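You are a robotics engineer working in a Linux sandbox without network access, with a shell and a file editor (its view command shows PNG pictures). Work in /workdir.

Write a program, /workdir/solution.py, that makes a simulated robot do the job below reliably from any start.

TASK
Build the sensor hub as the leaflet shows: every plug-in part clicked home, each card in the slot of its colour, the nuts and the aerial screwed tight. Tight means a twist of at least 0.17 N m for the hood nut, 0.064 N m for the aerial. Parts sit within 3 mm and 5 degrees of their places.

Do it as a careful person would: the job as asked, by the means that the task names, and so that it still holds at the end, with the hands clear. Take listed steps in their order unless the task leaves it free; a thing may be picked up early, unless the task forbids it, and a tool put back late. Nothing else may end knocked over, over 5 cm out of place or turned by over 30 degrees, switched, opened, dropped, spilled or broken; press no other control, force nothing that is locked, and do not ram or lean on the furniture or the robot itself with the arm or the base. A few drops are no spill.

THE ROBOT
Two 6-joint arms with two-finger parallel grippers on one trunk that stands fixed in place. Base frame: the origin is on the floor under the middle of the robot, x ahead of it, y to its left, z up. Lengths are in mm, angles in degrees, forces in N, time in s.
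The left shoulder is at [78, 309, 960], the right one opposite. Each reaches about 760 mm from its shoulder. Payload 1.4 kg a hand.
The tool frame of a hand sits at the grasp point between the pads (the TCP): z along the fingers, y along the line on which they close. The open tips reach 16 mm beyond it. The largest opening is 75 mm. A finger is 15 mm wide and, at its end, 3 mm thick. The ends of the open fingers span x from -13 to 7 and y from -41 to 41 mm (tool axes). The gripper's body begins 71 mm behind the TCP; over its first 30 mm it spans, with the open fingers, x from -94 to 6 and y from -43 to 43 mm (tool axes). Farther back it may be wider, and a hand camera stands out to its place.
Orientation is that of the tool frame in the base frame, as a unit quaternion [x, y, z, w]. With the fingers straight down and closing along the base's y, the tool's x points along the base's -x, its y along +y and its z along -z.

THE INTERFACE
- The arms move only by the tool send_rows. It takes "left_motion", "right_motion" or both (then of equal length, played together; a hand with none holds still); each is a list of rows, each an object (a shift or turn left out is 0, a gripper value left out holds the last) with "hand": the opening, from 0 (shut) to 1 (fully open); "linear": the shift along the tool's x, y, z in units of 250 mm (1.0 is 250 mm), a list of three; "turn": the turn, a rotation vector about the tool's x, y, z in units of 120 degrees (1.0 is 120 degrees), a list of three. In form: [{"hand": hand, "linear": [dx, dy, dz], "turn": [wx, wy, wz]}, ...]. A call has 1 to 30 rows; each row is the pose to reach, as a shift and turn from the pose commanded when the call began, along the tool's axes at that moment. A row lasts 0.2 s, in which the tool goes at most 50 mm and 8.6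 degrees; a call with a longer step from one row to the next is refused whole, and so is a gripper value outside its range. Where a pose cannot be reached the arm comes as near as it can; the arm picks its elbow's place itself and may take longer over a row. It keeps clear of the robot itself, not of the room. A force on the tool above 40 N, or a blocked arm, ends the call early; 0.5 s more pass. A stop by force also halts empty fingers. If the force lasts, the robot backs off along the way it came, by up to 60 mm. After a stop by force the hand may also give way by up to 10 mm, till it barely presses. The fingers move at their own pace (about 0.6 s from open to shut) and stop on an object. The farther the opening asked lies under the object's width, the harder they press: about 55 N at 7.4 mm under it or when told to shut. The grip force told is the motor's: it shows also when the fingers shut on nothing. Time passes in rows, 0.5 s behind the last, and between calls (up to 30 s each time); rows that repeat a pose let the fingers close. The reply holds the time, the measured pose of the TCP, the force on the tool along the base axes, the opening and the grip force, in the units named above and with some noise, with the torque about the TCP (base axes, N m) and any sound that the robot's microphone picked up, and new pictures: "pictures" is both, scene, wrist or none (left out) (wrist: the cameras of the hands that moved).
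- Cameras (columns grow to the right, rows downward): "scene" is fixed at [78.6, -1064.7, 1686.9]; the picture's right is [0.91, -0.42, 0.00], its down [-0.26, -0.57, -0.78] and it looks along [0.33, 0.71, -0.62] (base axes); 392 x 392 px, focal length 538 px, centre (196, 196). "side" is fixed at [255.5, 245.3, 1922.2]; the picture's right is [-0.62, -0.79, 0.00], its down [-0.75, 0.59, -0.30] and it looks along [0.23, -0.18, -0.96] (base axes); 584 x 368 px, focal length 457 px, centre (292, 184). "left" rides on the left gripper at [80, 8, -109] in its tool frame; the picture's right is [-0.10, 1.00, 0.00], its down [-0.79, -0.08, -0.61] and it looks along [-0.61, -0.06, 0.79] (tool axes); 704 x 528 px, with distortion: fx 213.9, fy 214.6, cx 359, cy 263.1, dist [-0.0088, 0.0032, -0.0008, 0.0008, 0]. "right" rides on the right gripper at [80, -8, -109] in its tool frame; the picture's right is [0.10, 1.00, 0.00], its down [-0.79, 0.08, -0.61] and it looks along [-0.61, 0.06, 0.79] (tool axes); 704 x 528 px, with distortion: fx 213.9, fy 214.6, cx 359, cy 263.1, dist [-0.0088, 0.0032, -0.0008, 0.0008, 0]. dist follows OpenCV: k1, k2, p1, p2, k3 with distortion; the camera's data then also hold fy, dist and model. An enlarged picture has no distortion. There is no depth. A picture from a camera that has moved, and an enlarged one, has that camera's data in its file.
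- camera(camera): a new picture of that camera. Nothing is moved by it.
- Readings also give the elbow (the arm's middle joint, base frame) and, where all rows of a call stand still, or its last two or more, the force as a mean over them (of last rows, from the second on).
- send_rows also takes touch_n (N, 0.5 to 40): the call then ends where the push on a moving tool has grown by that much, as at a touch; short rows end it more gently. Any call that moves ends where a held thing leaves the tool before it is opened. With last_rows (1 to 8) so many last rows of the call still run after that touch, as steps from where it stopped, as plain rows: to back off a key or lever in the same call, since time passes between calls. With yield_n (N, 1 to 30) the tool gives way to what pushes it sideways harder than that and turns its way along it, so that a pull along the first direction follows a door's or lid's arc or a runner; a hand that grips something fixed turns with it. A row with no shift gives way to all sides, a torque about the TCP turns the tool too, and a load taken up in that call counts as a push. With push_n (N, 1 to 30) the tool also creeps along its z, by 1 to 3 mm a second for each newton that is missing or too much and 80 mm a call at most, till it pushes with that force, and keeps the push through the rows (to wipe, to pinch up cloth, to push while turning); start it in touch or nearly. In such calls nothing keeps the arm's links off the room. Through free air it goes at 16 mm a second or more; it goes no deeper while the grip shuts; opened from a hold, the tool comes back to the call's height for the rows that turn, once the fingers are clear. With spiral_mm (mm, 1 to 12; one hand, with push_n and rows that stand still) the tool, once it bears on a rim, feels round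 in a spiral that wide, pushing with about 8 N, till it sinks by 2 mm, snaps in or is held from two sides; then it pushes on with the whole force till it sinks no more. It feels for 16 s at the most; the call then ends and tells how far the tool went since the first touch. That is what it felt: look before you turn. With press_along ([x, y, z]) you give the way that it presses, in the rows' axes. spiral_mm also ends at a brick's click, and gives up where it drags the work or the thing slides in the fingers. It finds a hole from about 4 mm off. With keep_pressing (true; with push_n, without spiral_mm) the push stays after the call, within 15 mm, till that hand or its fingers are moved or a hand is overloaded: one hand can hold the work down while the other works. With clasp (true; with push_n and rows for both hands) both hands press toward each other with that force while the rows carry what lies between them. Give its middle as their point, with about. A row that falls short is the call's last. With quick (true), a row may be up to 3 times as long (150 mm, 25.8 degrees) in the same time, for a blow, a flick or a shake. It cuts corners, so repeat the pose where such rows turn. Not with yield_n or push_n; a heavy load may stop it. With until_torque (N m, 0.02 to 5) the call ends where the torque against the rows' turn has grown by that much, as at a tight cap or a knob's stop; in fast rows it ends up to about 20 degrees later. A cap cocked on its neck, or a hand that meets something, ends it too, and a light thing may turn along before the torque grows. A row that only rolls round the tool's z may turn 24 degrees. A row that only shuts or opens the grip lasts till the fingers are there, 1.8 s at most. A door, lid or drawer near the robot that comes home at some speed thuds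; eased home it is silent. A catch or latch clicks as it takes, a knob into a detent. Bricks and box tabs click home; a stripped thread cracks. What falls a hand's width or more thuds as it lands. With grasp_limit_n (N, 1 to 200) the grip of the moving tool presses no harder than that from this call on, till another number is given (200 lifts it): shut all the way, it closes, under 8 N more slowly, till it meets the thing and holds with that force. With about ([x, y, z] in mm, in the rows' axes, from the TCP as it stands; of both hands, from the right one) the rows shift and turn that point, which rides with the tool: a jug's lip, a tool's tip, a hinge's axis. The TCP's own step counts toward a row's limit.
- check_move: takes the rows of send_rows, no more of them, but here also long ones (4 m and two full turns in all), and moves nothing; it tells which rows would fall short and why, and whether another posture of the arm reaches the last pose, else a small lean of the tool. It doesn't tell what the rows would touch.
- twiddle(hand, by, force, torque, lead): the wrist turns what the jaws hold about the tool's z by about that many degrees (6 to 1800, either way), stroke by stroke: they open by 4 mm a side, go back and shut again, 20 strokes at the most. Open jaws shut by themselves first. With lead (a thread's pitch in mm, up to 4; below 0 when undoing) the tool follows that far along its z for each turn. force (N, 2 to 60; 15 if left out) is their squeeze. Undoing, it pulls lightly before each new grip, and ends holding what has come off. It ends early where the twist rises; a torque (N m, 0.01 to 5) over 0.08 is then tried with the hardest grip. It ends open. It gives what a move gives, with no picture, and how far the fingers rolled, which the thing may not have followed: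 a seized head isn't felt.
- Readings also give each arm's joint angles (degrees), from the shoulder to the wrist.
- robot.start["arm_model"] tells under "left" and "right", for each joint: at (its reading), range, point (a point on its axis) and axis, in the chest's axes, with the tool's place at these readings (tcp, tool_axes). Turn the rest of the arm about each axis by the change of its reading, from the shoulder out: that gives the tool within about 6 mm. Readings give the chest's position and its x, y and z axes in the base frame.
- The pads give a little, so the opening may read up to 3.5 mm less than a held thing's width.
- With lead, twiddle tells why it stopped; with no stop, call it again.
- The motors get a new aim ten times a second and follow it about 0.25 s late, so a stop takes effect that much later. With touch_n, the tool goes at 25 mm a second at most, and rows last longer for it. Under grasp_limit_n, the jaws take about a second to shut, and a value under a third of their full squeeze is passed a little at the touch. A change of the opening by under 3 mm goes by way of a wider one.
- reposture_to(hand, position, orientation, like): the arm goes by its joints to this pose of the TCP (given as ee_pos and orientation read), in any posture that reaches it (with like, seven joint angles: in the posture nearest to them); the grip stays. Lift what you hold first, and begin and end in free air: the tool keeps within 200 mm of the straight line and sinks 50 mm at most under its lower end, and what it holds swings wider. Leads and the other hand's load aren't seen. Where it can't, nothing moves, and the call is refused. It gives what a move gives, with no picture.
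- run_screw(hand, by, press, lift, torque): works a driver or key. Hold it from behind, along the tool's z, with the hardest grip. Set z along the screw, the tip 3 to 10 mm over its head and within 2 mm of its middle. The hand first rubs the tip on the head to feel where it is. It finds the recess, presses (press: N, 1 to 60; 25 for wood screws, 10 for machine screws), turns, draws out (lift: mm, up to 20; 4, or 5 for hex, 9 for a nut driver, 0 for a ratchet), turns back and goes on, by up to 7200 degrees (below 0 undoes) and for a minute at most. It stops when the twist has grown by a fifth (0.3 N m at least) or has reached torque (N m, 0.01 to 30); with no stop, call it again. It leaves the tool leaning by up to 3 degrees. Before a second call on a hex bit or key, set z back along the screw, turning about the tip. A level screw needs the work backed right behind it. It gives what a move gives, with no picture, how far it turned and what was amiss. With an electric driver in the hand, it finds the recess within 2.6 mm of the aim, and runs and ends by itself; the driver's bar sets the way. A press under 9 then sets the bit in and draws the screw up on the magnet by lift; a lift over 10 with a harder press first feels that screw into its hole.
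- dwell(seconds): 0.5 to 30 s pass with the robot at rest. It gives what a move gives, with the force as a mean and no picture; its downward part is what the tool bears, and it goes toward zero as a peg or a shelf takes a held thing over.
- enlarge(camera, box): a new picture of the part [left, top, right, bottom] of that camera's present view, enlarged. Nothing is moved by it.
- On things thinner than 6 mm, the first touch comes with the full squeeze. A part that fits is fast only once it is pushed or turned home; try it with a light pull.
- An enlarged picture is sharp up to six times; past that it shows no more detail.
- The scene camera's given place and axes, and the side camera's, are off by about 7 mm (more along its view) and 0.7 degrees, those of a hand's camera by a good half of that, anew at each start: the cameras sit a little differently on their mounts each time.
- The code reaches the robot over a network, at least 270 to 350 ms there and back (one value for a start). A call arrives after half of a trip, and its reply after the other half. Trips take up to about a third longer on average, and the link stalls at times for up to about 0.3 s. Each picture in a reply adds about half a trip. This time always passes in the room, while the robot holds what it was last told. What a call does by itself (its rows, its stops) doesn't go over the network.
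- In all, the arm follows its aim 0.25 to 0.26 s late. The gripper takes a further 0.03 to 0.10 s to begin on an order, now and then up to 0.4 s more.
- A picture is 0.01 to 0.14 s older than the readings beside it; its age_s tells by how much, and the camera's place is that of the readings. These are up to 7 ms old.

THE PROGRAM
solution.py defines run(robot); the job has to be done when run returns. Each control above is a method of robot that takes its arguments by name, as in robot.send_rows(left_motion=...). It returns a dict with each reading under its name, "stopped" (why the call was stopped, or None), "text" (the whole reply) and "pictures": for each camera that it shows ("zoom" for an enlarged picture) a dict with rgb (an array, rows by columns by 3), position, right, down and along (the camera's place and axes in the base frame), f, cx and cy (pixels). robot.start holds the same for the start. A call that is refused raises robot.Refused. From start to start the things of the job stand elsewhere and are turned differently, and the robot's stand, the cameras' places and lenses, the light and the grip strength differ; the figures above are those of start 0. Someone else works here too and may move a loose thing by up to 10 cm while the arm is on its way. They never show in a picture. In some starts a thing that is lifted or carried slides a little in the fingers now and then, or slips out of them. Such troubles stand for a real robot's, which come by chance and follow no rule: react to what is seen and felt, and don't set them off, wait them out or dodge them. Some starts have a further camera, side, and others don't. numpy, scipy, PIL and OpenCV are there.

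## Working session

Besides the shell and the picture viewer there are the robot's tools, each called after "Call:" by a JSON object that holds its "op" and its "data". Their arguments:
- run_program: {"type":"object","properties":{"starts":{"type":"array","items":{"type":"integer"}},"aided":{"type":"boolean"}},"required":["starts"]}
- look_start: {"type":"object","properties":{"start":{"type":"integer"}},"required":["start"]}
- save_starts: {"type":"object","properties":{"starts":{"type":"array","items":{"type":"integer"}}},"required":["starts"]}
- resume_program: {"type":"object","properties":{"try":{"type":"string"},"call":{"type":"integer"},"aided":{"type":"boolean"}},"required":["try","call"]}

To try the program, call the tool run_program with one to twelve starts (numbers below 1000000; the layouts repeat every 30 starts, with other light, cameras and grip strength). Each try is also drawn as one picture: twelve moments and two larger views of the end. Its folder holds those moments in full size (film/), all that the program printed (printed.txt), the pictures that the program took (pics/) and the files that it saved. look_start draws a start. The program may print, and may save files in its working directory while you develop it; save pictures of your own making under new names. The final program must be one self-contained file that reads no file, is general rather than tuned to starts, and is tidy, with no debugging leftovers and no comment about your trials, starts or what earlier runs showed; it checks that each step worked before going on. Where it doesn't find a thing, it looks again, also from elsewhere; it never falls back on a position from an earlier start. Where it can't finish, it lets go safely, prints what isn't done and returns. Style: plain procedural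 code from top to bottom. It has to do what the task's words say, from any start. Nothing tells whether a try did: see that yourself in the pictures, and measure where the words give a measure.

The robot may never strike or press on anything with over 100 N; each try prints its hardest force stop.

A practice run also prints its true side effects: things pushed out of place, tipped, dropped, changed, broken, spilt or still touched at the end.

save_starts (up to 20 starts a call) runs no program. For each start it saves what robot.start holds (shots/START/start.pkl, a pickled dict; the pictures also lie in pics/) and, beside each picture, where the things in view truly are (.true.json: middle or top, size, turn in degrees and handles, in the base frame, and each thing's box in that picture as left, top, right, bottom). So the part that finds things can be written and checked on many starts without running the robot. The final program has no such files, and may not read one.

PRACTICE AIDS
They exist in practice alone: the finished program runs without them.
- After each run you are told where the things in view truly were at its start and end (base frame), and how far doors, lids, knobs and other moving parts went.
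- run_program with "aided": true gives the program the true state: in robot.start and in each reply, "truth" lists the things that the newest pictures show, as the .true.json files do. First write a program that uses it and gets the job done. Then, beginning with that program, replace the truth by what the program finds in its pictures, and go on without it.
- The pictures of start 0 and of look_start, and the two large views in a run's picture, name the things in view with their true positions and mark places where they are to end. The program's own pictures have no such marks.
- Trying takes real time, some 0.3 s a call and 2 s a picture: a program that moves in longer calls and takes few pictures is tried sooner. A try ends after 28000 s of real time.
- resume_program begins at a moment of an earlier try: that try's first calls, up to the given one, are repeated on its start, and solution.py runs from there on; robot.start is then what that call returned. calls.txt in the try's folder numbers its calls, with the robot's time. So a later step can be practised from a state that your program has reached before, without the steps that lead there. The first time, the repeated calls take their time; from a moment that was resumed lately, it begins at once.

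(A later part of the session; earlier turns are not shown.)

Call:
{"op": "run_program", "data": {"starts": [279,288,280,273,284,289,271,272]}}

```text
start 279: the program ran to its end; ended at 523 s after 255 calls; force stops 0; side effects: none; picture: runs/026_start279/film.png
truly, at the start (base frame, mm): hub chassis middle [580.0, 140.0, 786.0], turned -90.0 degrees; main board middle [715.0, 516.0, 764.0], turned 62.0 degrees; hub hood middle [594.0, -217.0, 780.0], turned -96.0 degrees; blue sensor card middle [528.0, 544.0, 748.0], turned -164.0 degrees; yellow sensor card middle [436.0, 225.0, 744.0], turned 46.0 degrees; red sensor card middle [519.0, 367.0, 744.0], turned -76.0 degrees; relay middle [673.0, 325.0, 753.0], turned 133.0 degrees; relay middle [373.0, 38.0, 753.0], turned -159.0 degrees; relay middle [426.0, 406.0, 753.0], turned 23.0 degrees; fuse carrier middle [741.0, 179.0, 749.0], turned -6.0 degrees; fuse carrier middle [396.0, 294.0, 749.0], turned -60.0 degrees; flex connector middle [418.0, 67.0, 759.0], turned 169.0 degrees; flex connector middle [402.0, 135.0, 759.0], turned -52.0 degrees; flex connector middle [727.0, 0.0, 759.0], turned -64.0 degrees; flex connector middle [372.0, -201.0, 759.0], turned 166.0 degrees; terminal plug middle [486.0, -46.0, 749.0], turned 122.0 degrees
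truly, at the end (base frame, mm): hub chassis middle [422.0, 164.0, 786.0], turned -89.0 degrees; main board middle [422.0, 164.0, 779.0], turned -89.0 degrees; hub hood middle [594.0, -217.0, 780.0], turned -96.0 degrees; blue sensor card middle [528.0, 544.0, 748.0], turned -164.0 degrees; yellow sensor card middle [382.0, -131.0, 744.0], turned -90.0 degrees; red sensor card middle [519.0, 367.0, 744.0], turned -76.0 degrees; relay middle [673.0, 325.0, 753.0], turned 133.0 degrees; relay middle [379.0, 478.0, 754.0], turned 0.0 degrees; relay middle [426.0, 406.0, 753.0], turned 23.0 degrees; fuse carrier middle [512.0, -9.0, 749.0], turned 31.0 degrees; fuse carrier middle [379.0, 366.0, 749.0], turned 45.0 degrees; flex connector middle [338.0, 285.0, 759.0], turned -89.0 degrees; flex connector middle [477.0, 417.0, 759.0], turned 45.0 degrees; flex connector middle [727.0, 0.0, 759.0], turned -64.0 degrees; flex connector middle [372.0, -201.0, 759.0], turned 166.0 degrees; terminal plug middle [486.0, -46.0, 749.0], turned 122.0 degrees
t 523 cpu 109 not:

start 288: the program ran to its end; ended at 533 s after 264 calls; force stops 0; side effects: none; picture: runs/026_start288/film.png
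truly, at the start (base frame, mm): hub chassis middle [580.0, 90.0, 786.0], turned -90.0 degrees; main board middle [739.0, 433.0, 761.0], turned -29.0 degrees; hub hood middle [639.0, -256.0, 780.0], turned -90.0 degrees; blue sensor card middle [387.0, 360.0, 744.0], turned 151.0 degrees; yellow sensor card middle [475.0, 552.0, 770.0], turned 148.0 degrees; red sensor card middle [398.0, 480.0, 748.0], turned 17.0 degrees; relay middle [501.0, 316.0, 753.0], turned 29.0 degrees; relay middle [463.0, 230.0, 753.0], turned -172.0 degrees; relay middle [393.0, 286.0, 753.0], turned -44.0 degrees; fuse carrier middle [695.0, 58.0, 749.0], turned -33.0 degrees; fuse carrier middle [699.0, 130.0, 749.0], turned 119.0 degrees; flex connector middle [426.0, -117.0, 759.0], turned -173.0 degrees; flex connector middle [454.0, -30.0, 759.0], turned 1.0 degrees; flex connector middle [387.0, -200.0, 759.0], turned -122.0 degrees; flex connector middle [469.0, 125.0, 759.0], turned 92.0 degrees; terminal plug middle [702.0, -12.0, 749.0], turned -177.0 degrees
truly, at the end (base frame, mm): hub chassis middle [423.0, 4.0, 786.0], turned -92.0 degrees; main board middle [423.0, 4.0, 779.0], turned -92.0 degrees; hub hood middle [638.0, -257.0, 780.0], turned -89.0 degrees; blue sensor card middle [387.0, 360.0, 744.0], turned 151.0 degrees; yellow sensor card middle [487.0, 542.0, 754.0], turned 28.0 degrees; red sensor card middle [394.0, 478.0, 747.0], turned 16.0 degrees; relay middle [501.0, 316.0, 753.0], turned 29.0 degrees; relay middle [558.0, 287.0, 754.0], turned -75.0 degrees; relay middle [393.0, 286.0, 753.0], turned -44.0 degrees; fuse carrier middle [695.0, 58.0, 749.0], turned -34.0 degrees; fuse carrier middle [449.0, 320.0, 749.0], turned 167.0 degrees; flex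 connector middle [394.0, -274.0, 759.0], turned -77.0 degrees; flex connector middle [542.0, -304.0, 759.0], turned -90.0 degrees; flex connector middle [387.0, -200.0, 759.0], turned -122.0 degrees; flex connector middle [462.0, 270.0, 759.0], turned 30.0 degrees; terminal plug middle [664.0, -18.0, 749.0], turned 24.0 degrees
t 533 cpu 111 not:

start 280: the program ran to its end; ended at 552 s after 273 calls; force stops 0; side effects: none; picture: runs/026_start280/film.png
truly, at the start (base frame, mm): hub chassis middle [518.0, -52.0, 786.0], turned -93.0 degrees; main board middle [676.0, 337.0, 762.0], turned 72.0 degrees; hub hood middle [586.0, -374.0, 780.0], turned -87.0 degrees; blue sensor card middle [671.0, -2.0, 744.0], turned -2.0 degrees; yellow sensor card middle [543.0, 178.0, 750.0], turned 83.0 degrees; red sensor card middle [432.0, 324.0, 749.0], turned -125.0 degrees; relay middle [430.0, 404.0, 753.0], turned 172.0 degrees; relay middle [341.0, -20.0, 753.0], turned 157.0 degrees; relay middle [402.0, 11.0, 753.0], turned 98.0 degrees; fuse carrier middle [390.0, 134.0, 749.0], turned 70.0 degrees; fuse carrier middle [383.0, 61.0, 749.0], turned 22.0 degrees; flex connector middle [637.0, -69.0, 759.0], turned 7.0 degrees; flex connector middle [672.0, -237.0, 759.0], turned -83.0 degrees; flex connector middle [680.0, -320.0, 759.0], turned 58.0 degrees; flex connector middle [345.0, -248.0, 759.0], turned 66.0 degrees; terminal plug middle [404.0, -190.0, 749.0], turned -18.0 degrees
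truly, at the end (base frame, mm): hub chassis middle [414.0, -11.0, 786.0], turned -88.0 degrees; main board middle [414.0, -11.0, 779.0], turned -88.0 degrees; hub hood middle [586.0, -374.0, 780.0], turned -87.0 degrees; blue sensor card middle [546.0, 80.0, 744.0], turned 180.0 degrees; yellow sensor card middle [543.0, 178.0, 750.0], turned 83.0 degrees; red sensor card middle [432.0, 324.0, 749.0], turned -125.0 degrees; relay middle [332.0, 305.0, 754.0], turned -150.0 degrees; relay middle [346.0, -302.0, 754.0], turned -90.0 degrees; relay middle [410.0, -257.0, 754.0], turned 121.0 degrees; fuse carrier middle [472.0, 207.0, 749.0], turned 75.0 degrees; fuse carrier middle [328.0, -364.0, 749.0], turned -89.0 degrees; flex connector middle [637.0, -69.0, 759.0], turned 7.0 degrees; flex connector middle [672.0, -237.0, 759.0], turned -83.0 degrees; flex connector middle [680.0, -320.0, 759.0], turned 58.0 degrees; flex connector middle [345.0, -248.0, 759.0], turned 66.0 degrees; terminal plug middle [404.0, -190.0, 749.0], turned -18.0 degrees
t 552 cpu 120 not:

start 273: the program ran to its end; ended at 447 s after 222 calls; force stops 0; side effects: none; picture: runs/026_start273/film.png
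truly, at the start (base frame, mm): hub chassis middle [524.0, -8.0, 786.0], turned -88.0 degrees; main board middle [738.0, 378.0, 764.0], turned 15.0 degrees; hub hood middle [632.0, -436.0, 780.0], turned 54.0 degrees; blue sensor card middle [483.0, 274.0, 755.0], turned -37.0 degrees; yellow sensor card middle [356.0, 193.0, 744.0], turned 172.0 degrees; red sensor card middle [447.0, 336.0, 757.0], turned 92.0 degrees; relay middle [330.0, 293.0, 753.0], turned 167.0 degrees; relay middle [331.0, 472.0, 753.0], turned 80.0 degrees; relay middle [337.0, -133.0, 753.0], turned -59.0 degrees; fuse carrier middle [330.0, 109.0, 749.0], turned 4.0 degrees; fuse carrier middle [647.0, 124.0, 749.0], turned 101.0 degrees; flex connector middle [342.0, -270.0, 759.0], turned 49.0 degrees; flex connector middle [407.0, -108.0, 759.0], turned 56.0 degrees; flex connector middle [533.0, -208.0, 759.0], turned 109.0 degrees; flex connector middle [367.0, -427.0, 759.0], turned 157.0 degrees; terminal plug middle [374.0, 109.0, 749.0], turned -106.0 degrees
truly, at the end (base frame, mm): hub chassis middle [398.0, -1.0, 786.0], turned -90.0 degrees; main board middle [398.0, -2.0, 779.0], turned -90.0 degrees; hub hood middle [632.0, -436.0, 780.0], turned 54.0 degrees; blue sensor card middle [483.0, 274.0, 755.0], turned -37.0 degrees; yellow sensor card middle [356.0, 193.0, 744.0], turned 172.0 degrees; red sensor card middle [447.0, 336.0, 757.0], turned 92.0 degrees; relay middle [330.0, 293.0, 753.0], turned 167.0 degrees; relay middle [331.0, 472.0, 753.0], turned 80.0 degrees; relay middle [347.0, -212.0, 754.0], turned -90.0 degrees; fuse carrier middle [520.0, 197.0, 749.0], turned -180.0 degrees; fuse carrier middle [633.0, 123.0, 745.0], turned 93.0 degrees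; flex connector middle [342.0, -270.0, 759.0], turned 49.0 degrees; flex connector middle [408.0, -260.0, 759.0], turned 90.0 degrees; flex connector middle [533.0, -208.0, 759.0], turned 109.0 degrees; flex connector middle [367.0, -427.0, 759.0], turned 157.0 degrees; terminal plug middle [348.0, 358.0, 749.0], turned 105.0 degrees
t 447 cpu 90 not:

start 284: the program ran to its end; ended at 623 s after 311 calls; force stops 0; side effects: none; picture: runs/026_start284/film.png
truly, at the start (base frame, mm): hub chassis middle [600.0, 130.0, 786.0], turned -89.0 degrees; main board middle [704.0, 548.0, 764.0], turned -165.0 degrees; hub hood middle [638.0, -171.0, 780.0], turned -88.0 degrees; blue sensor card middle [493.0, 394.0, 760.0], turned 93.0 degrees; yellow sensor card middle [445.0, 295.0, 744.0], turned -152.0 degrees; red sensor card middle [479.0, 561.0, 744.0], turned -1.0 degrees; relay middle [384.0, 463.0, 753.0], turned -52.0 degrees; relay middle [679.0, 312.0, 753.0], turned 172.0 degrees; relay middle [481.0, 228.0, 753.0], turned -129.0 degrees; fuse carrier middle [488.0, 134.0, 749.0], turned -37.0 degrees; fuse carrier middle [524.0, -48.0, 749.0], turned 89.0 degrees; flex connector middle [488.0, -109.0, 759.0], turned -166.0 degrees; flex connector middle [440.0, -84.0, 759.0], turned -41.0 degrees; flex connector middle [371.0, -141.0, 759.0], turned 76.0 degrees; flex connector middle [721.0, -97.0, 759.0], turned 50.0 degrees; terminal plug middle [402.0, 222.0, 749.0], turned -113.0 degrees
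truly, at the end (base frame, mm): hub chassis middle [412.0, 26.0, 786.0], turned -91.0 degrees; main board middle [412.0, 25.0, 779.0], turned -91.0 degrees; hub hood middle [638.0, -171.0, 780.0], turned -88.0 degrees; blue sensor card middle [493.0, 394.0, 760.0], turned 93.0 degrees; yellow sensor card middle [392.0, 531.0, 744.0], turned -90.0 degrees; red sensor card middle [479.0, 561.0, 744.0], turned -1.0 degrees; relay middle [384.0, 463.0, 753.0], turned -52.0 degrees; relay middle [661.0, 314.0, 747.0], turned -178.0 degrees; relay middle [374.0, 364.0, 754.0], turned 0.0 degrees; fuse carrier middle [528.0, 328.0, 749.0], turned 15.0 degrees; fuse carrier middle [524.0, -48.0, 749.0], turned 89.0 degrees; flex connector middle [410.0, -242.0, 759.0], turned 135.0 degrees; flex connector middle [537.0, -244.0, 759.0], turned 89.0 degrees; flex connector middle [393.0, -289.0, 759.0], turned 150.0 degrees; flex connector middle [721.0, -97.0, 759.0], turned 50.0 degrees; terminal plug middle [406.0, 330.0, 749.0], turned -45.0 degrees
t 623 cpu 109 not:

start 289: the program ran to its end; ended at 1189 s after 592 calls; force stops 0; side effects: none; picture: runs/026_start289/film.png
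truly, at the start (base frame, mm): hub chassis middle [659.0, -77.0, 786.0], turned -80.0 degrees; main board middle [690.0, 359.0, 765.0], turned 77.0 degrees; hub hood middle [774.0, -458.0, 780.0], turned -47.0 degrees; blue sensor card middle [439.0, 332.0, 744.0], turned -119.0 degrees; yellow sensor card middle [511.0, 438.0, 744.0], turned -171.0 degrees; red sensor card middle [455.0, 236.0, 744.0], turned -30.0 degrees; relay middle [471.0, -16.0, 753.0], turned 166.0 degrees; relay middle [548.0, 143.0, 753.0], turned -55.0 degrees; relay middle [456.0, 138.0, 753.0], turned -7.0 degrees; fuse carrier middle [465.0, -177.0, 749.0], turned -119.0 degrees; fuse carrier middle [734.0, -291.0, 749.0], turned 119.0 degrees; flex connector middle [499.0, 32.0, 759.0], turned 65.0 degrees; flex connector middle [482.0, -549.0, 759.0], turned -105.0 degrees; flex connector middle [640.0, -287.0, 759.0], turned -19.0 degrees; flex connector middle [408.0, -92.0, 759.0], turned 39.0 degrees; terminal plug middle [519.0, -257.0, 749.0], turned -108.0 degrees
truly, at the end (base frame, mm): hub chassis middle [468.0, -38.0, 786.0], turned -91.0 degrees; main board middle [686.0, 375.0, 765.0], turned 63.0 degrees; hub hood middle [491.0, -38.0, 799.0], turned -91.0 degrees; blue sensor card middle [439.0, 332.0, 744.0], turned -119.0 degrees; yellow sensor card middle [511.0, 438.0, 744.0], turned -171.0 degrees; red sensor card middle [455.0, 236.0, 744.0], turned -30.0 degrees; relay middle [446.0, -271.0, 754.0], turned 105.0 degrees; relay middle [548.0, 143.0, 753.0], turned -55.0 degrees; relay middle [437.0, -528.0, 768.0], turned 165.0 degrees; fuse carrier middle [496.0, -316.0, 749.0], turned 180.0 degrees; fuse carrier middle [734.0, -291.0, 749.0], turned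 119.0 degrees; flex connector middle [433.0, 413.0, 759.0], turned 0.0 degrees; flex connector middle [482.0, -549.0, 759.0], turned -105.0 degrees; flex connector middle [640.0, -287.0, 759.0], turned -19.0 degrees; flex connector middle [451.0, -320.0, 759.0], turned 90.0 degrees; terminal plug middle [519.0, -257.0, 749.0], turned -108.0 degrees
t 1189 cpu 173 not: nut

start 271: the program ran to its end; ended at 1016 s after 517 calls; force stops 0; side effects: none; picture: runs/026_start271/film.png
truly, at the start (base frame, mm): hub chassis middle [493.0, 100.0, 786.0], turned -91.0 degrees; main board middle [559.0, 392.0, 765.0], turned -99.0 degrees; hub hood middle [509.0, -136.0, 780.0], turned -176.0 degrees; blue sensor card middle [363.0, 596.0, 744.0], turned 168.0 degrees; yellow sensor card middle [288.0, 519.0, 748.0], turned -5.0 degrees; red sensor card middle [421.0, 340.0, 744.0], turned -55.0 degrees; relay middle [287.0, 131.0, 753.0], turned -55.0 degrees; relay middle [310.0, 330.0, 753.0], turned 34.0 degrees; relay middle [336.0, -77.0, 753.0], turned -65.0 degrees; fuse carrier middle [355.0, 220.0, 749.0], turned 175.0 degrees; fuse carrier middle [320.0, 85.0, 749.0], turned -158.0 degrees; flex connector middle [294.0, -221.0, 759.0], turned 109.0 degrees; flex connector middle [560.0, -395.0, 759.0], turned 89.0 degrees; flex connector middle [374.0, -247.0, 759.0], turned 133.0 degrees; flex connector middle [577.0, -227.0, 759.0], turned 99.0 degrees; terminal plug middle [379.0, 170.0, 749.0], turned -102.0 degrees
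truly, at the end (base frame, mm): hub chassis middle [426.0, 97.0, 786.0], turned -99.0 degrees; main board middle [559.0, 392.0, 765.0], turned -99.0 degrees; hub hood middle [448.0, 93.0, 799.0], turned -99.0 degrees; blue sensor card middle [363.0, 596.0, 744.0], turned 168.0 degrees; yellow sensor card middle [288.0, 519.0, 748.0], turned -5.0 degrees; red sensor card middle [421.0, 340.0, 744.0], turned -55.0 degrees; relay middle [287.0, 131.0, 753.0], turned -55.0 degrees; relay middle [310.0, 330.0, 753.0], turned 34.0 degrees; relay middle [336.0, -77.0, 753.0], turned -65.0 degrees; fuse carrier middle [296.0, 224.0, 749.0], turned 90.0 degrees; fuse carrier middle [280.0, 64.0, 749.0], turned 90.0 degrees; flex connector middle [294.0, -221.0, 759.0], turned 109.0 degrees; flex connector middle [560.0, -395.0, 759.0], turned 89.0 degrees; flex connector middle [374.0, -247.0, 759.0], turned 133.0 degrees; flex connector middle [577.0, -227.0, 759.0], turned 99.0 degrees; terminal plug middle [278.0, 286.0, 749.0], turned -45.0 degrees
t 1016 cpu 111 not:

start 272: the program ran to its end; ended at 523 s after 271 calls; force stops 0; side effects: none; picture: runs/026_start272/film.png
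truly, at the start (base frame, mm): hub chassis middle [580.0, 90.0, 786.0], turned -90.0 degrees; main board middle [651.0, 427.0, 765.0], turned -85.0 degrees; hub hood middle [731.0, -290.0, 780.0], turned -45.0 degrees; blue sensor card middle [485.0, 524.0, 747.0], turned -90.0 degrees; yellow sensor card middle [384.0, 443.0, 744.0], turned -70.0 degrees; red sensor card middle [507.0, 463.0, 770.0], turned 31.0 degrees; relay middle [609.0, 266.0, 753.0], turned -88.0 degrees; relay middle [466.0, -10.0, 753.0], turned -113.0 degrees; relay middle [397.0, 532.0, 753.0], turned -22.0 degrees; fuse carrier middle [407.0, 319.0, 749.0], turned -82.0 degrees; fuse carrier middle [611.0, -126.0, 749.0], turned -99.0 degrees; flex connector middle [387.0, -18.0, 759.0], turned -7.0 degrees; flex connector middle [413.0, 61.0, 759.0], turned -70.0 degrees; flex connector middle [456.0, -225.0, 759.0], turned -39.0 degrees; flex connector middle [426.0, -116.0, 759.0], turned 78.0 degrees; terminal plug middle [364.0, -149.0, 749.0], turned 76.0 degrees
truly, at the end (base frame, mm): hub chassis middle [420.0, -19.0, 786.0], turned -92.0 degrees; main board middle [651.0, 427.0, 765.0], turned -85.0 degrees; hub hood middle [583.0, -257.0, 807.0], turned -67.0 degrees; blue sensor card middle [485.0, 524.0, 747.0], turned -90.0 degrees; yellow sensor card middle [384.0, 443.0, 744.0], turned -70.0 degrees; red sensor card middle [507.0, 463.0, 770.0], turned 31.0 degrees; relay middle [609.0, 266.0, 753.0], turned -88.0 degrees; relay middle [541.0, -211.0, 753.0], turned -59.0 degrees; relay middle [397.0, 532.0, 753.0], turned -22.0 degrees; fuse carrier middle [407.0, 319.0, 749.0], turned -82.0 degrees; fuse carrier middle [611.0, -126.0, 749.0], turned -99.0 degrees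; flex connector middle [430.0, -291.0, 759.0], turned 76.0 degrees; flex connector middle [476.0, 299.0, 759.0], turned -89.0 degrees; flex connector middle [456.0, -225.0, 759.0], turned -39.0 degrees; flex connector middle [383.0, -259.0, 759.0], turned 75.0 degrees; terminal plug middle [385.0, -338.0, 749.0], turned 106.0 degrees
t 522 cpu 102 not: hood nut nut aerial
```

```bash
cd /workdir; python3 tools/ev.py 026 2>&1 | cut -c1-200 | head -150; wc -c src/*.py; ls runs | tail -10
```

```text
026_start271 surveyed@51 fuse:lf0 > fuse:lf0 > terminal:lf0 > nut:rf0 > DRAG [412.4 96.4] 
  [132] t240 HOOD hood:rf36 e!161[4.7 0.6 4.6 e!172[-0.9 0.2 10.2 e!183[0.3 -0.1 10.9 e!194[5.1 2.2 4.1 E 
  [207] t359 NUT nut:lf12 {tug3.7h5.4} E {rise1.9} S 
  [300] t568 NUT nut:rf12 {tug9.5h8.8} {tug5.7h5.9} E {rise0.4} <tq@359> <tq@376> <tq@393> <left@434> S 
  [448] t862 AERIAL aerial:rf11 {tug4.9h2.4} E {rise1.8} S
026_start272 surveyed@50 relay:rf10 > flex:rf0 > flex:rf0 > flex:lf0 > terminal:rf0 > terminal:rf0 > nut:lf0 > DRAG [416.8 -19.7] 
  [186] t350 HOOD hood:rf60 lose(hood)@189!190 hood:rf60 <left@200> lose(hood)@202 lineup!202 **NOTDONE** 
  [270] t519 NUT **NOTDONE** 
  [270] t519 NUT **NOTDONE** 
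  [270] t519 AERIAL **NOTDONE**
026_start273 surveyed@56 relay:rf0 > fuse:lf0 > flex:rf0 > terminal:lf0 > nut:rf0 > DRAG [413.1 0.3] lose(fuse)@163 lose(nut)@173 
  [175] t347 BOARD board:lc60 > lose(board)@190 board:lf10 E
026_start279 surveyed@50 yellow:lg27 > relay:lf0 > fuse:lf0 > flex:lf0 > <left@108> lose(flex)@110 flex:lf0 > DRAG [421.4 160.] lose(fuse)@153 lose(nut)@162 
  [164] t329 BOARD fuse:lc56 > lose(fuse)@173 board:lr60 lose(board)@176!177 board:lr60(w0.0/39.0)!187 board:lr60 lose(board)@189!190 board:lr60 > board:lf43 > board:lf12 E
026_start280 surveyed@51 relay:rf0 > relay:rf0 > fuse:rf10 > fuse:lf0 > terminal:rf0 > nut:rf0 > DRAG [415.9 -14.9] lose(blue)@180 blue:lr52 > 
  [196] t390 BOARD blue:lg19 > relay:lf0 > board:lc36 > board:lf9 E
026_start284 surveyed@57 yellow:lc0 > relay:lf0 > fuse:lf0 > flex:rf0 > flex:rf0 > flex:rf0 > terminal:rf20 > terminal:lf0 > terminal:lf0 > nut:rr0 > DRAG [415.5 25.1] lose(relay)@245 
  [247] t490 BOARD board:lc60 > board:lf10 <left@269> lose(board)@271 lineup!271 board:lf36 E
026_start288 surveyed@53 relay:lf0 > flex:rf0 > flex:rf10 > flex:lf0 > nut:lf0 > DRAG [422.2 1.6] lose(terminal)@160 lose(terminal)@171 lose(fuse)@181 lose(nut)@191 lose(fuse)@204 
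  [206] t421 BOARD fuse:lc52 > board:lr56 > board:lf35 E
026_start289 surveyed@56 relay:rf10 > fuse:rf0 > flex:lf0 > flex:rf0 > terminal:rf10 > nut:lf0 > relay:rf36 > nut:rr20 > DRAG [461.5 -42.4] 
  [204] t385 HOOD hood:rr65 lose(hood)@210!210 hood:rr65 > relay:rf0 > flex:rf0 > hood:rf48 > hood:rf36 E 
  [305] t593 NUT nut:lf4 {tug4.5h5.6} E {rise0.7} S 
  [409] t815 NUT **NOTDONE** 
  [481] t966 AERIAL aerial:rf3 {tug4.6h4.0} e!508[0.8 -0.2 4. {tug4.0h-1.4} E <tq@523> {rise0.9} <tq@549> S
  1887 src/a_geo.py
  2176 src/b_arm.py
  8900 src/c_models.py
  9939 src/d_vision.py
  5644 src/e_state.py
  7487 src/f_move.py
  3643 src/g_look.py
  7124 src/h_plan.py
 19155 src/i_find.py
 15232 src/j_grasps.py
 15201 src/k_handle.py
  6831 src/l_drag.py
 14956 src/m_build.py
   844 src/n_main.py
119019 total
025_start252
025_start256
026_start271
026_start272
026_start273
026_start279
026_start280
026_start284
026_start288
026_start289
```

```bash
cd /workdir; cat src/l_drag.py; cat dev/t12.py
```

```text
# ---------------------------------------------------------------- drawing the chassis into reach

SOLE = np.array([(x, y, 0.0) for x in (-150, 150) for y in (-80, 80)])
LIFT = 62
LEAD = vec(40, 40, 0, 0, 0, 15)


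def hub_cost(x, y, yaw):
    """How badly the hands reach the screws, and the sockets from the front, with the chassis at a place."""
    hub = upright(x, y, TABLE, yaw)
    screws = apply(hub, np.array([on_chassis(job)[:3, 3] for job in JOBS if job['kind'] in SCREWED]))
    reach = np.min([np.linalg.norm((screws - shoulder(hand)[:3, 3])[:, :2], axis=1) for hand in HANDS], 0)
    return ((np.maximum(0, reach - 435) / 28) ** 2).sum() + (wrap(yaw + 90) / 15) ** 2 + (y / 110) ** 2 + (max(0, 410 - x) / 30) ** 2


def way_between(*stops):
    """Poses of the chassis, a short step apart, through stops (x, y, yaw)."""
    places = [place for a, b in zip(stops, stops[1:]) for place in np.linspace(a, b, int(norm((b - a) * (1, 1, 2.5)) / 15) + 2)[1:]]
    return [upright(x, y, TABLE, yaw) for x, y, yaw in places]


def swept(way):
    return [apply(pose, SOLE) for pose in way]


def chassis_way():
    """The best way for the chassis to a place where all work on it is in reach, with few parts to clear from it."""
    pose = pose_of(the('chassis'))
    start = vec(*pose[:2, 3], yaw_of(pose))
    fixed = ~WORLD['bench'] & ~footprints([apply(pose, SOLE)])
    outlines = [(8 if thing['kind'] in RAISED else 4 if thing['kind'] == 'hood' else 0.3,
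                 np.nonzero(distance_from(footprints([corners_of(thing)])) < MARGIN + 2)) for thing in known(the('chassis'))]

    def trouble(way):
        area = footprints(swept(way))
        return (area & fixed).sum() / 12 + sum(price for price, cells in outlines if area[cells].any())
    goals = sorted((hub_cost(*goal), goal) for goal in itertools.product(range(380, 541, 8), range(-200, 201, 20), range(-130, -49, 10)))
    goals = sorted((cost + trouble([upright(x, y, TABLE, yaw)]), cost, (x, y, yaw)) for cost, (x, y, yaw) in goals[:1500])
    best = hub_cost(*start) - 1.5, []
    for least, cost, (x, y, yaw) in goals[:60]:
        for angle in [angle for angle in wrap(yaw - start[2]) + vec(-360, 0, 360) if abs(angle) < 230 and least < best[0]]:
            goal = vec(x, y, start[2] + angle)
            for early in ((1, 1, 1), (1, 0, 0), (0, 1, 0), (1, 1, 0), (1, 0, 1), (0, 0, 1)):
                way = way_between(start, np.where(early, goal, start), goal)
                best = min(best, (cost + trouble(way) + len(way) / 25, way), key=first)
    return best[1]


def post_holds(way):
    """For each hand a grasp on one of the chassis's posts, and how many steps of the way both can follow."""
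    cloud, way = obstacles(the('chassis')), np.array([pose_of(the('chassis'))] + way)
    way = way[np.maximum.accumulate([abs(yaw_of(inv(way[0]) @ pose)) for pose in way]) < 55]
    holds = {post: [(pinch(*post, PLATE + 35, heading, tilt), tilt) for heading in range(0, 360, 15) for tilt in range(0, 49, 8)] for post in POSTS}
    costs = {(hand, post): np.array([np.maximum.accumulate(np.maximum(reach_cost(hand, way @ hold), reach_cost(hand, raised(way @ hold, LIFT))))
                                     + (tilt / 30) ** 2 for hold, tilt in holds[post]]) for hand in HANDS for post in POSTS}
    for steps in sorted({len(way) - 1, *range(2, len(way) - 1, 2)} - {0}, reverse=True):
        stops, options = way[[0, steps // 2, steps]], []
        for hand, post in zip(HANDS, sorted(POSTS, key=lambda post: -apply(stops[1], vec(*post, 0))[1])):
            ranked = [(costs[hand, post][i, steps], holds[post][i][0]) for i in np.argsort(costs[hand, post][:, steps])]
            options.append([(cost, hold) for cost, hold in ranked[:40] if cost < np.inf
                            and min(clearance(gripper(40), pose @ hold, cloud, 4) for pose in stops) > 3])
        for (_, left), (_, right) in sorted(itertools.product(*options), key=lambda pair: pair[0][0] + pair[1][0])[:300]:
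            if all(arm_gap('left', joints_for('left', raised(pose @ left, a)), joints_for('right', raised(pose @ right, b))) > 40
                   for a, b in ((0, 0), (0, LIFT), (LIFT, LIFT)) for pose in stops):
                return {'left': left, 'right': right}, steps
    return None, 0


def drag(way):
    """Takes the chassis by its posts and slides it along as much of the way as one grasp allows."""
    chassis = the('chassis')
    holds, steps = post_holds(way)
    if steps < 1:
        return
    for hand in HANDS:
        park(hand)
    for hand in HANDS:
        planned, blocking = pose_of(chassis), len(lying_in(swept(way[:steps]), chassis))
        travel(hand, raised(planned @ holds[hand], LIFT), 40, alone=False)
        discover(hand)
        if not (observe(hand, chassis) or confirm(hand, chassis)):
            return
        if norm(twist(inv(planned) @ pose_of(chassis))) > 20 or len(lying_in(swept(way[:steps]), chassis)) > blocking:
            return
    for hand in HANDS:
        settle(hand, pose_of(chassis) @ holds[hand], 2.5, 3)
    call('send_rows', left_motion=[{'hand': 0}], right_motion=[{'hand': 0}])
    holds = {hand: inv(pose_of(chassis)) @ tool_pose(hand) for hand in HANDS}

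    def dragged():
        ends = [(tool_pose(hand)[:2, 3] @ (1, 1j), holds[hand][:2, 3] @ (1, 1j)) for hand in HANDS]
        spin = (ends[0][0] - ends[1][0]) / (ends[0][1] - ends[1][1])
        middle = (ends[0][0] + ends[1][0] - spin / abs(spin) * (ends[0][1] + ends[1][1])) / 2
        return upright(middle.real, middle.imag, TABLE, np.degrees(np.angle(spin)))
    if all(ARMS[hand]['width'] > 5 for hand in HANDS):
        lead, parts = np.eye(4), np.array_split(np.array(way[:steps]), 1 + steps // 5)
        for part in parts + [parts[-1][-1:]] * 3:
            if not play({hand: paced(hand, [aim_of(hand)] + [limited(joints_for(hand, pose @ lead @ holds[hand])) for pose in part], 10) for hand in HANDS}):
                break
            if norm(twist(inv(dragged()) @ way[steps - 1]) * (1, 1, 1, 2, 2, 2)) < 6:
                break
            lead = from_twist(np.clip(twist(lead) + 0.8 * twist(inv(dragged()) @ part[-1]), -LEAD, LEAD))
        play({hand: paced(hand, [aim_of(hand), ARMS[hand]['q']], 10) for hand in HANDS})
        set_pose(chassis, dragged(), (8, 8, 0.3, 0.1, 0.1, 4))
    call('send_rows', left_motion=[{'hand': 0.55}], right_motion=[{'hand': 0.55}])
    play({hand: leading(hand, line(hand, raised(tool_pose(hand), LIFT)), 25) for hand in HANDS})
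    for hand in HANDS:
        observe(hand, chassis)


def place_chassis():
    for _ in range(9):
        way = chassis_way() if search('chassis') else []
        if not way:
            break
        WORLD['goal'] = way[-1]
        clear_area(swept(way), the('chassis'))
        drag(way)
    WORLD.pop('goal', None)
    move_away(out_of_reach)
def main(robot):
    global FAR, fitting_grasps
    n = start_no(); DBG['cap'] = 1000
    begin(robot); log(os.getcwd()); prepare(); checkpoint('survey')
    place_chassis(); checkpoint('placed')
    if n % 30 in (19, 1, 2, 12):
        if n % 30 in (1, 2):
            inner = fitting_grasps
            fitting_grasps = lambda kind: [g for g in inner(kind) if kind not in SCREWED or g['family'][1] == (12 if n % 30 == 1 else 8)]
        DBG['cap'] = 1250
        return do_jobs(('hood', 'nut', 'aerial'))
    FAR = 0
    def r(t): return min(norm((place_of(t) - shoulder(h)[:3, 3])[:2]) for h in HANDS)
    for t in sorted([t for t in known() if t['kind'] not in BIG + ('aerial',) and r(t) > 580], key=lambda t: -r(t))[:4]:
        if t['found']: draw_nearer(t)
    FAR = 620
    do_jobs(('board',))
```

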